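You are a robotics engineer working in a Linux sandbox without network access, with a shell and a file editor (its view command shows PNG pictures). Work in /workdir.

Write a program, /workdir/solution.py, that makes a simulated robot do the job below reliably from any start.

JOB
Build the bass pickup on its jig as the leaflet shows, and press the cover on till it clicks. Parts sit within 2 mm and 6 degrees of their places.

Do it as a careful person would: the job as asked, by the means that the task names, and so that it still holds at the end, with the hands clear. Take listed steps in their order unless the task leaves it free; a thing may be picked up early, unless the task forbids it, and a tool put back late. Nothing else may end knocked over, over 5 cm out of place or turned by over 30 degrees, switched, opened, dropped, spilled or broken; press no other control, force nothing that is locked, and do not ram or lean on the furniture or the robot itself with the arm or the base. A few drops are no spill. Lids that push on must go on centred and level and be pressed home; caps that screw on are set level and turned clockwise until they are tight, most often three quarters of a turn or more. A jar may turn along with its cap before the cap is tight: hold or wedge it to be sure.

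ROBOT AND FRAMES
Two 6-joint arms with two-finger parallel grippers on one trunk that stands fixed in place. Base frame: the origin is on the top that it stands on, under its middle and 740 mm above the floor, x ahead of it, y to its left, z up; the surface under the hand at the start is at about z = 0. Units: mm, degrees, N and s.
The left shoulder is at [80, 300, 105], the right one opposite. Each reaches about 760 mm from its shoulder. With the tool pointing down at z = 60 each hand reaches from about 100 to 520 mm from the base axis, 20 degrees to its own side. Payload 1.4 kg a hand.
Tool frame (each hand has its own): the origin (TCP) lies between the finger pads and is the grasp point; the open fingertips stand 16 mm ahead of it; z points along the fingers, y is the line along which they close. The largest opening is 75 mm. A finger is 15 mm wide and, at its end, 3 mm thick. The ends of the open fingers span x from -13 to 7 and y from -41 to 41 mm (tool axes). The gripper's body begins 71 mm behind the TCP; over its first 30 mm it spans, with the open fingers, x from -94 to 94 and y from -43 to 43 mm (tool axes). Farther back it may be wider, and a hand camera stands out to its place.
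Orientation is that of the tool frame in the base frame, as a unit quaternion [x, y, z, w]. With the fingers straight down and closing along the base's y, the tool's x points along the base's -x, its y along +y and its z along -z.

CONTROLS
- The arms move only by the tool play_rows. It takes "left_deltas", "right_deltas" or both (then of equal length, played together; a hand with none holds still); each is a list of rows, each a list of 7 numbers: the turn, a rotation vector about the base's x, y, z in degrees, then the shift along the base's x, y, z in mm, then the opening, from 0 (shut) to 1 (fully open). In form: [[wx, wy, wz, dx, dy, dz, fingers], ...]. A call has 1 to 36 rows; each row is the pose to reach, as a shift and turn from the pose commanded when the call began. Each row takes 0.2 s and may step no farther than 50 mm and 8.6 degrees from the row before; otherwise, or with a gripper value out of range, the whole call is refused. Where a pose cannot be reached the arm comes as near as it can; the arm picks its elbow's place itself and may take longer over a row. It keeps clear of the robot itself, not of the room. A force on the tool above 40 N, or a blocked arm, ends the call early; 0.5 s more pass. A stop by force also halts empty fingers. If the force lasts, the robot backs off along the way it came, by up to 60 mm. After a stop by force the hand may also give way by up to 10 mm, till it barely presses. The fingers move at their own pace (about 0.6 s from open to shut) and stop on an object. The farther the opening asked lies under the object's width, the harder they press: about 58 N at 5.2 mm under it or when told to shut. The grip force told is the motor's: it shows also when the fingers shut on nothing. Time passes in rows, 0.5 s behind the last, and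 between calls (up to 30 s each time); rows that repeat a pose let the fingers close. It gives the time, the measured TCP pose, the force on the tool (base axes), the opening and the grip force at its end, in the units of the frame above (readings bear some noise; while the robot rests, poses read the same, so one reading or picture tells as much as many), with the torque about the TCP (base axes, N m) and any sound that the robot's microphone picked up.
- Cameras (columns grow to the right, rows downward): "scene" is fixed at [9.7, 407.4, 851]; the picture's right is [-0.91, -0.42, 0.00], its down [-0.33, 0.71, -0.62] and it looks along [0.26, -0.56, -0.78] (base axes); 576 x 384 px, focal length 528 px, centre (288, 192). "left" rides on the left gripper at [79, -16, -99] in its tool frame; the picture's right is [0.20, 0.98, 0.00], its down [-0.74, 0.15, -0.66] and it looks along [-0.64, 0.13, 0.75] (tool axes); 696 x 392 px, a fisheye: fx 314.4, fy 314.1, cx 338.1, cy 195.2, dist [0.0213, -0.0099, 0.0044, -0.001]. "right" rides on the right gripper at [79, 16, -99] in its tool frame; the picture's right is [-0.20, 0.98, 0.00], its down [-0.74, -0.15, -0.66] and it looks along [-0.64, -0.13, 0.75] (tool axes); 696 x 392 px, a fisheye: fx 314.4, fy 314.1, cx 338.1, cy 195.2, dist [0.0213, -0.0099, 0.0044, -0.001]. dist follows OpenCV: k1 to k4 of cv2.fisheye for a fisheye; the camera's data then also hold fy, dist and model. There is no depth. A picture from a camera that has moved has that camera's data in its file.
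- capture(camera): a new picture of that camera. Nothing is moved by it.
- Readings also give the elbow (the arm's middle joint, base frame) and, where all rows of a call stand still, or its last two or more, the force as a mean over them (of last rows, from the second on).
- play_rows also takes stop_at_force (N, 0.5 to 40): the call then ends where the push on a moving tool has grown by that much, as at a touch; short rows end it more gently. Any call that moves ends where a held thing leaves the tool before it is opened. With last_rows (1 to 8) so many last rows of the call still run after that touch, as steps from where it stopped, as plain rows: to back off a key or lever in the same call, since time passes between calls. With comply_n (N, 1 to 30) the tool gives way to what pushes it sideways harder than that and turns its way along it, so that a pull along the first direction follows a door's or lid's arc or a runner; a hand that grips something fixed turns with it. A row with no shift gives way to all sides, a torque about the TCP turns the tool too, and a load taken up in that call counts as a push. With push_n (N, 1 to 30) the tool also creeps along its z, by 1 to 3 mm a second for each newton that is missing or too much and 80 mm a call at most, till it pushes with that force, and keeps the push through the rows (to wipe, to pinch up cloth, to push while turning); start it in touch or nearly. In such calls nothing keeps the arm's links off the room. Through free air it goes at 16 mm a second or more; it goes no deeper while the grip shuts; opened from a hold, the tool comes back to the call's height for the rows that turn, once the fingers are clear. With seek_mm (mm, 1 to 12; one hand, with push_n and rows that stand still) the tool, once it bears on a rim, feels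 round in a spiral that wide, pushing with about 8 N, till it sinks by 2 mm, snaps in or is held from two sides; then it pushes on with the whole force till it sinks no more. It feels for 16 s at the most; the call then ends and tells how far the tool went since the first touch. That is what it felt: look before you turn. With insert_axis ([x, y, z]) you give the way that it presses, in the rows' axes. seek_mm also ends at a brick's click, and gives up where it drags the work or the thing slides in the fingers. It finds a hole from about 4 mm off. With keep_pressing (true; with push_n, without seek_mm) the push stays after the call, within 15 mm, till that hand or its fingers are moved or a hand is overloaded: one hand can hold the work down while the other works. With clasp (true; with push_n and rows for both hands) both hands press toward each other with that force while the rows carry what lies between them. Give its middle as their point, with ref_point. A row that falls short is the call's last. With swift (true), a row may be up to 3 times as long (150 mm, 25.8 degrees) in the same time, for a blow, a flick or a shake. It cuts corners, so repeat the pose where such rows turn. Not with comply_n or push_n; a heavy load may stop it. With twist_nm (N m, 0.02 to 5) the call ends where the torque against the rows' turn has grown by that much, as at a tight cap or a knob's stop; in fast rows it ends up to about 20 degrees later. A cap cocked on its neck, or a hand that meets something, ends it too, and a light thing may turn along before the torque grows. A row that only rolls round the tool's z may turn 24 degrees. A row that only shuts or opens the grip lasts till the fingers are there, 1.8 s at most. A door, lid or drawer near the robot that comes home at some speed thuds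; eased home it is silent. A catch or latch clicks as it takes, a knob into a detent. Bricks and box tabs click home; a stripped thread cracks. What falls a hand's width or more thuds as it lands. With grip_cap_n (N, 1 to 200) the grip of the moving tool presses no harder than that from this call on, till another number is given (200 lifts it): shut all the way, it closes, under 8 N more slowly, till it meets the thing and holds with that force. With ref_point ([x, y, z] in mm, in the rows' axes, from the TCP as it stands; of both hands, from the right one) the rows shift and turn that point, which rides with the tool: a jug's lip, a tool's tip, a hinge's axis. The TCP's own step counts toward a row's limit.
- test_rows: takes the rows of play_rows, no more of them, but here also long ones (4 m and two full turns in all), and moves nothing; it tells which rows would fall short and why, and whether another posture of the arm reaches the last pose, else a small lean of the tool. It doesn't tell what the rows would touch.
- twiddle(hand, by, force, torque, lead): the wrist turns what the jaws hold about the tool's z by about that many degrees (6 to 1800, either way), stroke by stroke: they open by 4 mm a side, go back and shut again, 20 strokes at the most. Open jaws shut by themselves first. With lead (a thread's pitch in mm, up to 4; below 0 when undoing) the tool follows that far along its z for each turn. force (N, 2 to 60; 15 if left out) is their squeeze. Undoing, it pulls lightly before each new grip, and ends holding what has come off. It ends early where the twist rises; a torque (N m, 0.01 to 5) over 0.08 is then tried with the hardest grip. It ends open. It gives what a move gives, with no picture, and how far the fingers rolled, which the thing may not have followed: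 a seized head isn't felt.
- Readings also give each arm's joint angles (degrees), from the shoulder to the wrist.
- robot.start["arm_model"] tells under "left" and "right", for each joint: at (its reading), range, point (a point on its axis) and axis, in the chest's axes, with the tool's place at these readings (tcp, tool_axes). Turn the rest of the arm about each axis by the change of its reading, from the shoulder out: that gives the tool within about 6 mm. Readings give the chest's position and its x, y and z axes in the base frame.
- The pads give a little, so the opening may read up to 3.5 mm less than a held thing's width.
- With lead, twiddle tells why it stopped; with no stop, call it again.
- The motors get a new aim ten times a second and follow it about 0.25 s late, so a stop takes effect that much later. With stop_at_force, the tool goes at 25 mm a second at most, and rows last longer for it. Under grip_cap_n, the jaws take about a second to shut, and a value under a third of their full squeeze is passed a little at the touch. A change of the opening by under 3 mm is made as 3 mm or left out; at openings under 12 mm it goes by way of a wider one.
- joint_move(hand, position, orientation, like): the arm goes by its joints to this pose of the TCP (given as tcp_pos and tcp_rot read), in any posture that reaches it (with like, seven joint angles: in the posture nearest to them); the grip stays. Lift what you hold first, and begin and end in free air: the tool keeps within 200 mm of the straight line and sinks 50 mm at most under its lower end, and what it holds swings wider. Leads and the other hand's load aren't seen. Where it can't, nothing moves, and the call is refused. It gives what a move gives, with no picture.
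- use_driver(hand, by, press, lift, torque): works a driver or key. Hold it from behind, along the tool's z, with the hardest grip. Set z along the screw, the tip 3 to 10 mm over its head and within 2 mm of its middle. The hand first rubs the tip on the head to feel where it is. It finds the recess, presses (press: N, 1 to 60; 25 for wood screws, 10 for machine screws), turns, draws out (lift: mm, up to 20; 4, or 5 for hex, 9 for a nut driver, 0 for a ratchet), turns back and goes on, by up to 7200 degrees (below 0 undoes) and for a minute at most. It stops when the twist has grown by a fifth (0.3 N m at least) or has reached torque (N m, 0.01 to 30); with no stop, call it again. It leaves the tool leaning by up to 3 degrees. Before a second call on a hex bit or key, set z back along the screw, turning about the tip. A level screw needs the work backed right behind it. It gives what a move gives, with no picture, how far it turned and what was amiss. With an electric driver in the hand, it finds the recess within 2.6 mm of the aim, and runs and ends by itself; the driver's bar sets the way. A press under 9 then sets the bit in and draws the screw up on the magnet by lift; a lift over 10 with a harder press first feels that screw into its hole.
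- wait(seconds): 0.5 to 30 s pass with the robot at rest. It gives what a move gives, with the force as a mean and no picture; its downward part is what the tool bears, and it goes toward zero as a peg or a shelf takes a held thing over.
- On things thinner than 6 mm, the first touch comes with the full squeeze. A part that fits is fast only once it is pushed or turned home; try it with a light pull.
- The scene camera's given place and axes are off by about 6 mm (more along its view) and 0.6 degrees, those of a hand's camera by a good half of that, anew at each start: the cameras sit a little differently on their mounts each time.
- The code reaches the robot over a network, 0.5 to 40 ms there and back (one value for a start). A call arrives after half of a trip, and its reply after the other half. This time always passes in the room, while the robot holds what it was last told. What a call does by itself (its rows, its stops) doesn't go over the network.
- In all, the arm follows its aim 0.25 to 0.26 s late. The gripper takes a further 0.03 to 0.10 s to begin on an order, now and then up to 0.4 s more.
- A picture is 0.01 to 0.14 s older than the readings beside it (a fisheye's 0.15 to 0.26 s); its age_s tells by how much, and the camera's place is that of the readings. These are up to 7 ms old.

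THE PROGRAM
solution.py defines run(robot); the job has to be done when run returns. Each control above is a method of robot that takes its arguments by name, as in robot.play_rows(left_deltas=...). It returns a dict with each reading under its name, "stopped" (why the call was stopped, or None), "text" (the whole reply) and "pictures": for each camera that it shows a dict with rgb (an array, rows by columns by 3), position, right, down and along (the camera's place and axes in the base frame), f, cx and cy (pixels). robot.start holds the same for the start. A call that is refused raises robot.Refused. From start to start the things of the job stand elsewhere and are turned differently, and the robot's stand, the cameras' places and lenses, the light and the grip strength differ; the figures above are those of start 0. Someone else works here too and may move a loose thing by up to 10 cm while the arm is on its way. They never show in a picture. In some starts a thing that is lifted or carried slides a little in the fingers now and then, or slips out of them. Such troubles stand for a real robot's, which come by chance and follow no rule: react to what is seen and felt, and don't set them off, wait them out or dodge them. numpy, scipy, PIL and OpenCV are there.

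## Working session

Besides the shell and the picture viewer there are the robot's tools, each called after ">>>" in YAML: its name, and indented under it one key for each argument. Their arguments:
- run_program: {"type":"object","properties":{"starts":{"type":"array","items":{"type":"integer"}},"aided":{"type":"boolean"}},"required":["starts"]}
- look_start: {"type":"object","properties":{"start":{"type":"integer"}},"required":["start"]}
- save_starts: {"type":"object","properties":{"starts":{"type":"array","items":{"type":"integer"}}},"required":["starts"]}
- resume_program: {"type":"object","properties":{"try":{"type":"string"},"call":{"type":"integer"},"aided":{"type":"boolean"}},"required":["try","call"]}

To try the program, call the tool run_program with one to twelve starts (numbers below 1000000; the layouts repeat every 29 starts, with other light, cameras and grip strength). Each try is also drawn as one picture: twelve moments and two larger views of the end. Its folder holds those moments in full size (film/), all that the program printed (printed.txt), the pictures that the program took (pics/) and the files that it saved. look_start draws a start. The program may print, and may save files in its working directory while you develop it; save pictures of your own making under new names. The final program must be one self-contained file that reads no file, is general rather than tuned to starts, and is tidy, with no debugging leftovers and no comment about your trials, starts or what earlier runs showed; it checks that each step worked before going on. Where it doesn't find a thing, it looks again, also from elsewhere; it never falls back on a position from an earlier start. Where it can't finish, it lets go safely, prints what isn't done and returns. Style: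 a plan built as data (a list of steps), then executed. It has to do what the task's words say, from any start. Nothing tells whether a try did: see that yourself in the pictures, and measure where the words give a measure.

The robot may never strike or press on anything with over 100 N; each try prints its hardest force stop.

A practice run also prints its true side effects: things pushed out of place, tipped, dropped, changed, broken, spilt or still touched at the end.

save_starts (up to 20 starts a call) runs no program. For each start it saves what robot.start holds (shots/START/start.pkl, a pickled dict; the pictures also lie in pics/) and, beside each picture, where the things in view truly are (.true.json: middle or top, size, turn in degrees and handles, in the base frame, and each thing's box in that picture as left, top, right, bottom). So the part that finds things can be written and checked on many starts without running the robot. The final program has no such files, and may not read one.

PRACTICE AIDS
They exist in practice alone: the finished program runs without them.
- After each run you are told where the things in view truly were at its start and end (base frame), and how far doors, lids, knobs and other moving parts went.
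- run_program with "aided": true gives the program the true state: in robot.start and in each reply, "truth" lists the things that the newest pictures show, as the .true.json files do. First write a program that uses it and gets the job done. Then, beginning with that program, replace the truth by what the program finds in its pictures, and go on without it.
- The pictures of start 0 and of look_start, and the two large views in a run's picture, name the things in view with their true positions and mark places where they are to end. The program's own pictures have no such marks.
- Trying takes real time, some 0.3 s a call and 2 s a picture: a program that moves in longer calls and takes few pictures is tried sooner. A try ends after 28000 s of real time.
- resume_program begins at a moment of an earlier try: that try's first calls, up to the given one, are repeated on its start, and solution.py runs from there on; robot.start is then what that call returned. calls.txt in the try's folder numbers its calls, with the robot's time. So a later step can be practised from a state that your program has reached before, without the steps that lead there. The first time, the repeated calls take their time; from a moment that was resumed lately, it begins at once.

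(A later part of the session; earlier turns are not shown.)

View /workdir/tmp/a.png

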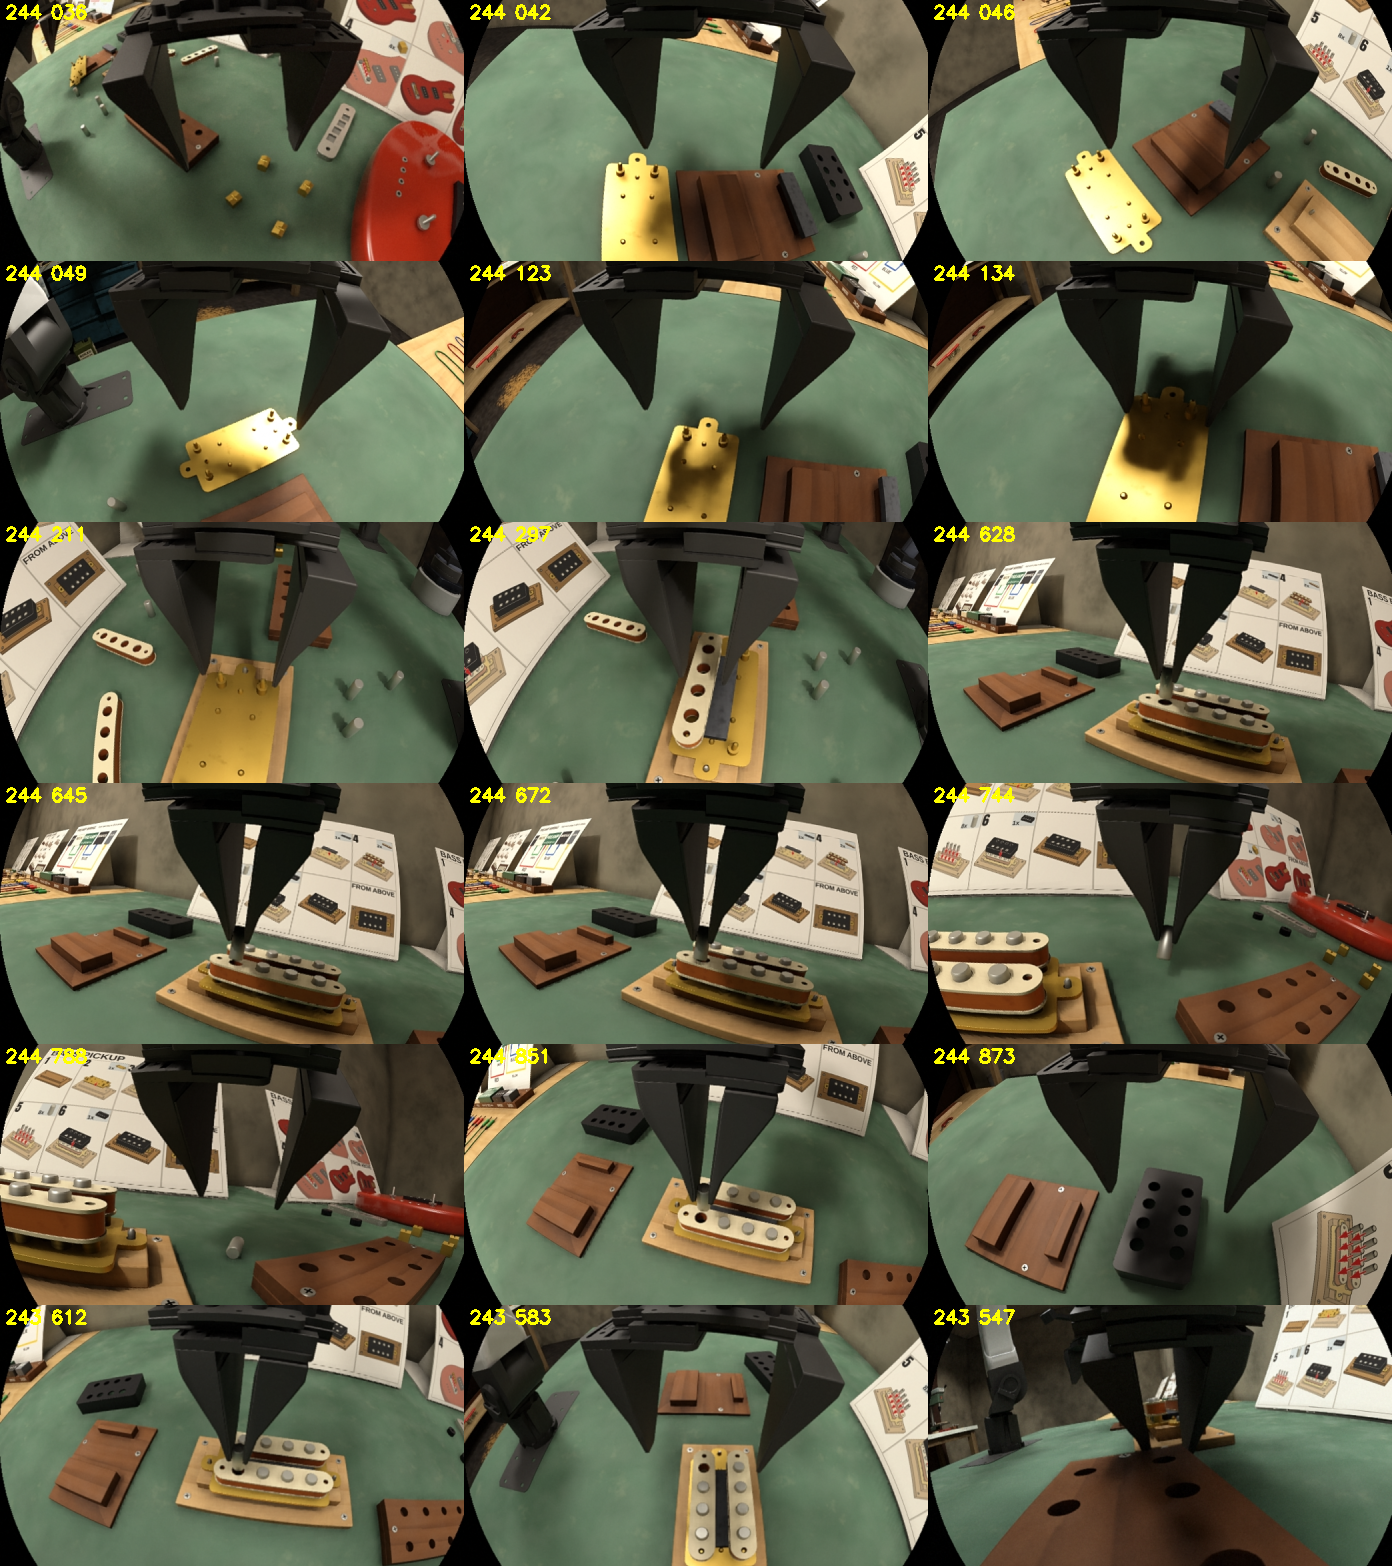

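```bash
cd /workdir && python3 - <<'EOF'
import cv2,glob,numpy as np
ps=sorted([p for p in glob.glob('runs/051_start240/pics/*.png') if 'scene' not in p],key=lambda p:int(p.split('/')[-1].split('_')[0]))
print(len(ps),[p.split('/')[-1][:-4].replace('_left','l').replace('_right','r') for p in ps])
ims=[]
for p in ps[14:110]:
    im=cv2.resize(cv2.imread(p)[::-1,::-1][60:330,190:530],None,fx=.51,fy=.51,interpolation=cv2.INTER_AREA); cv2.putText(im,p.split('/')[-1][:5],(3,12),0,.4,(0,255,255),1); ims.append(im)
while len(ims)%8: ims.append(ims[0]*0)
cv2.imwrite('tmp/a.png',np.vstack([np.hstack(ims[i:i+8]) for i in range(0,len(ims),8)]))
EOF
cmp solution.py runs/051_start244/solution.py && echo same; head -22 solution.py; grep -n 'open(\|pickle\|truth\|imwrite\|np.load\|print(' solution.py; wc -l solution.py
```

```text
110 ['000l', '000r', '001l', '003l', '006l', '008l', '011l', '013l', '016l', '018l', '021l', '023l', '026l', '028l', '031r', '033r', '036r', '038r', '041r', '043r', '049l', '056l', '060l', '063l', '084l', '089l', '099l', '104l', '109l', '113l', '128l', '134l', '145l', '148l', '153l', '157l', '172l', '176l', '191l', '194l', '197l', '203l', '219l', '224l', '231l', '234l', '238l', '243l', '257l', '261l', '273l', '276l', '279l', '285l', '300l', '304l', '312l', '316l', '319l', '323l', '335l', '340l', '347l', '351l', '354l', '358l', '371l', '375l', '385l', '389l', '393l', '397l', '409l', '414l', '424l', '431l', '434l', '435l', '439l', '440l', '444l', '451l', '454l', '457l', '462l', '474l', '478l', '490l', '493l', '496l', '500l', '516l', '530l', '540l', '543l', '547l', '551l', '567l', '571l', '583l', '586l', '589l', '593l', '609l', '613l', '621l', '624l', '628l', '633l', '651l']
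same
"""Builds the bass pickup on its jig: base plate, bar, two coils, eight poles, cover.

The hand cameras find the parts by colour and fit their outlines to the edges in the pictures. One Kalman filter
holds the parts' poses together with the errors of both arms, so that every picture also calibrates the arm that
took it. Lengths are in mm, poses are 4 x 4 matrices, and a twist is a rotation vector (radians) and a shift.
"""
import contextlib
import itertools
import re
from dataclasses import dataclass

import cv2
import numpy as np
from scipy.linalg import block_diag
from scipy.spatial import ConvexHull
from scipy.spatial.distance import cdist
from scipy.spatial.transform import Rotation

DEG = np.pi / 180
UP = np.array([0., 0., 1.])


1986:                print(f"Trying again: {trouble}.")
2030:            print(f"Stopped, as {failure}. Not done: {'; '.join(step[0] for step in plan[index:])}.")
2032:    print("The pickup is built and its cover has clicked.")
2032 solution.py
```

View /workdir/tmp/a.png

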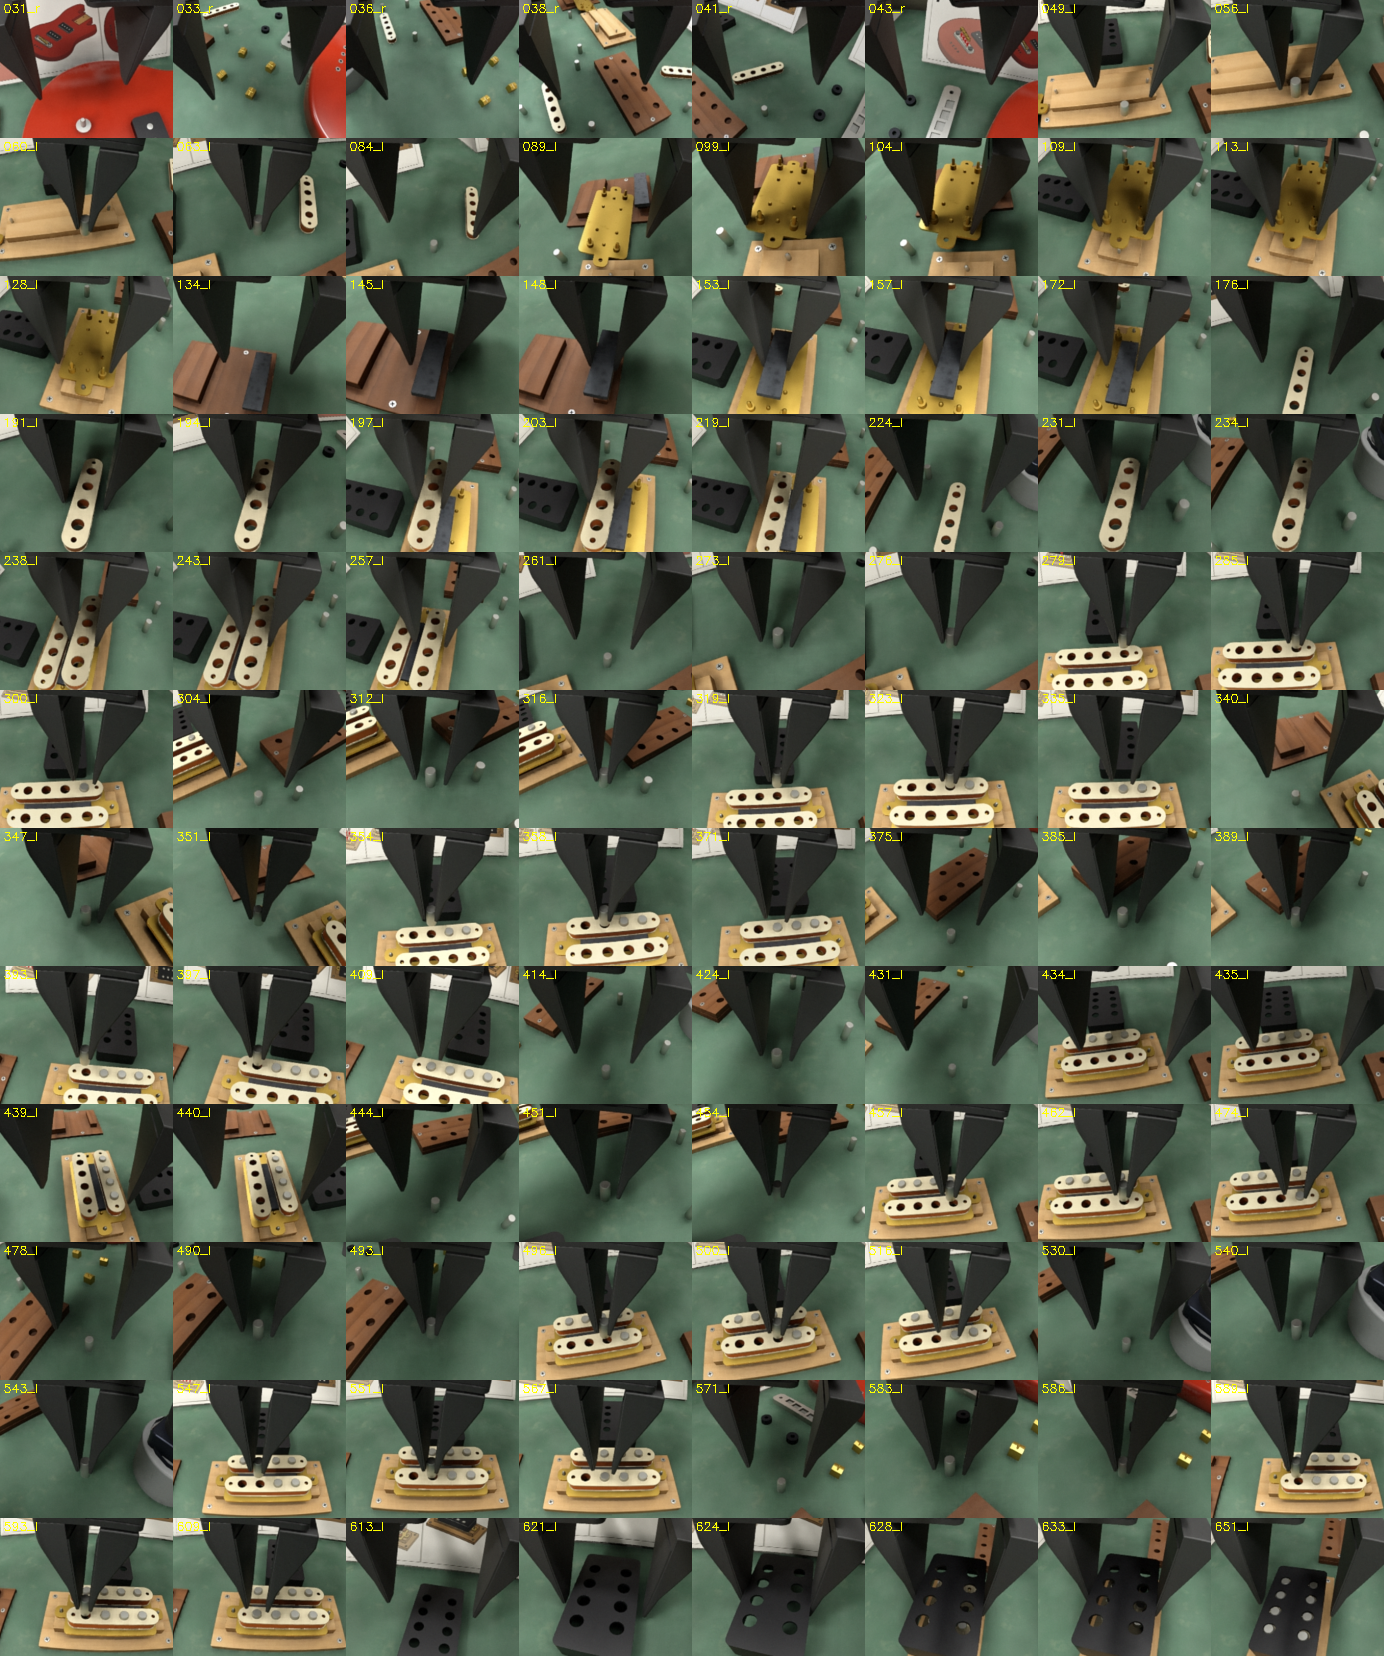

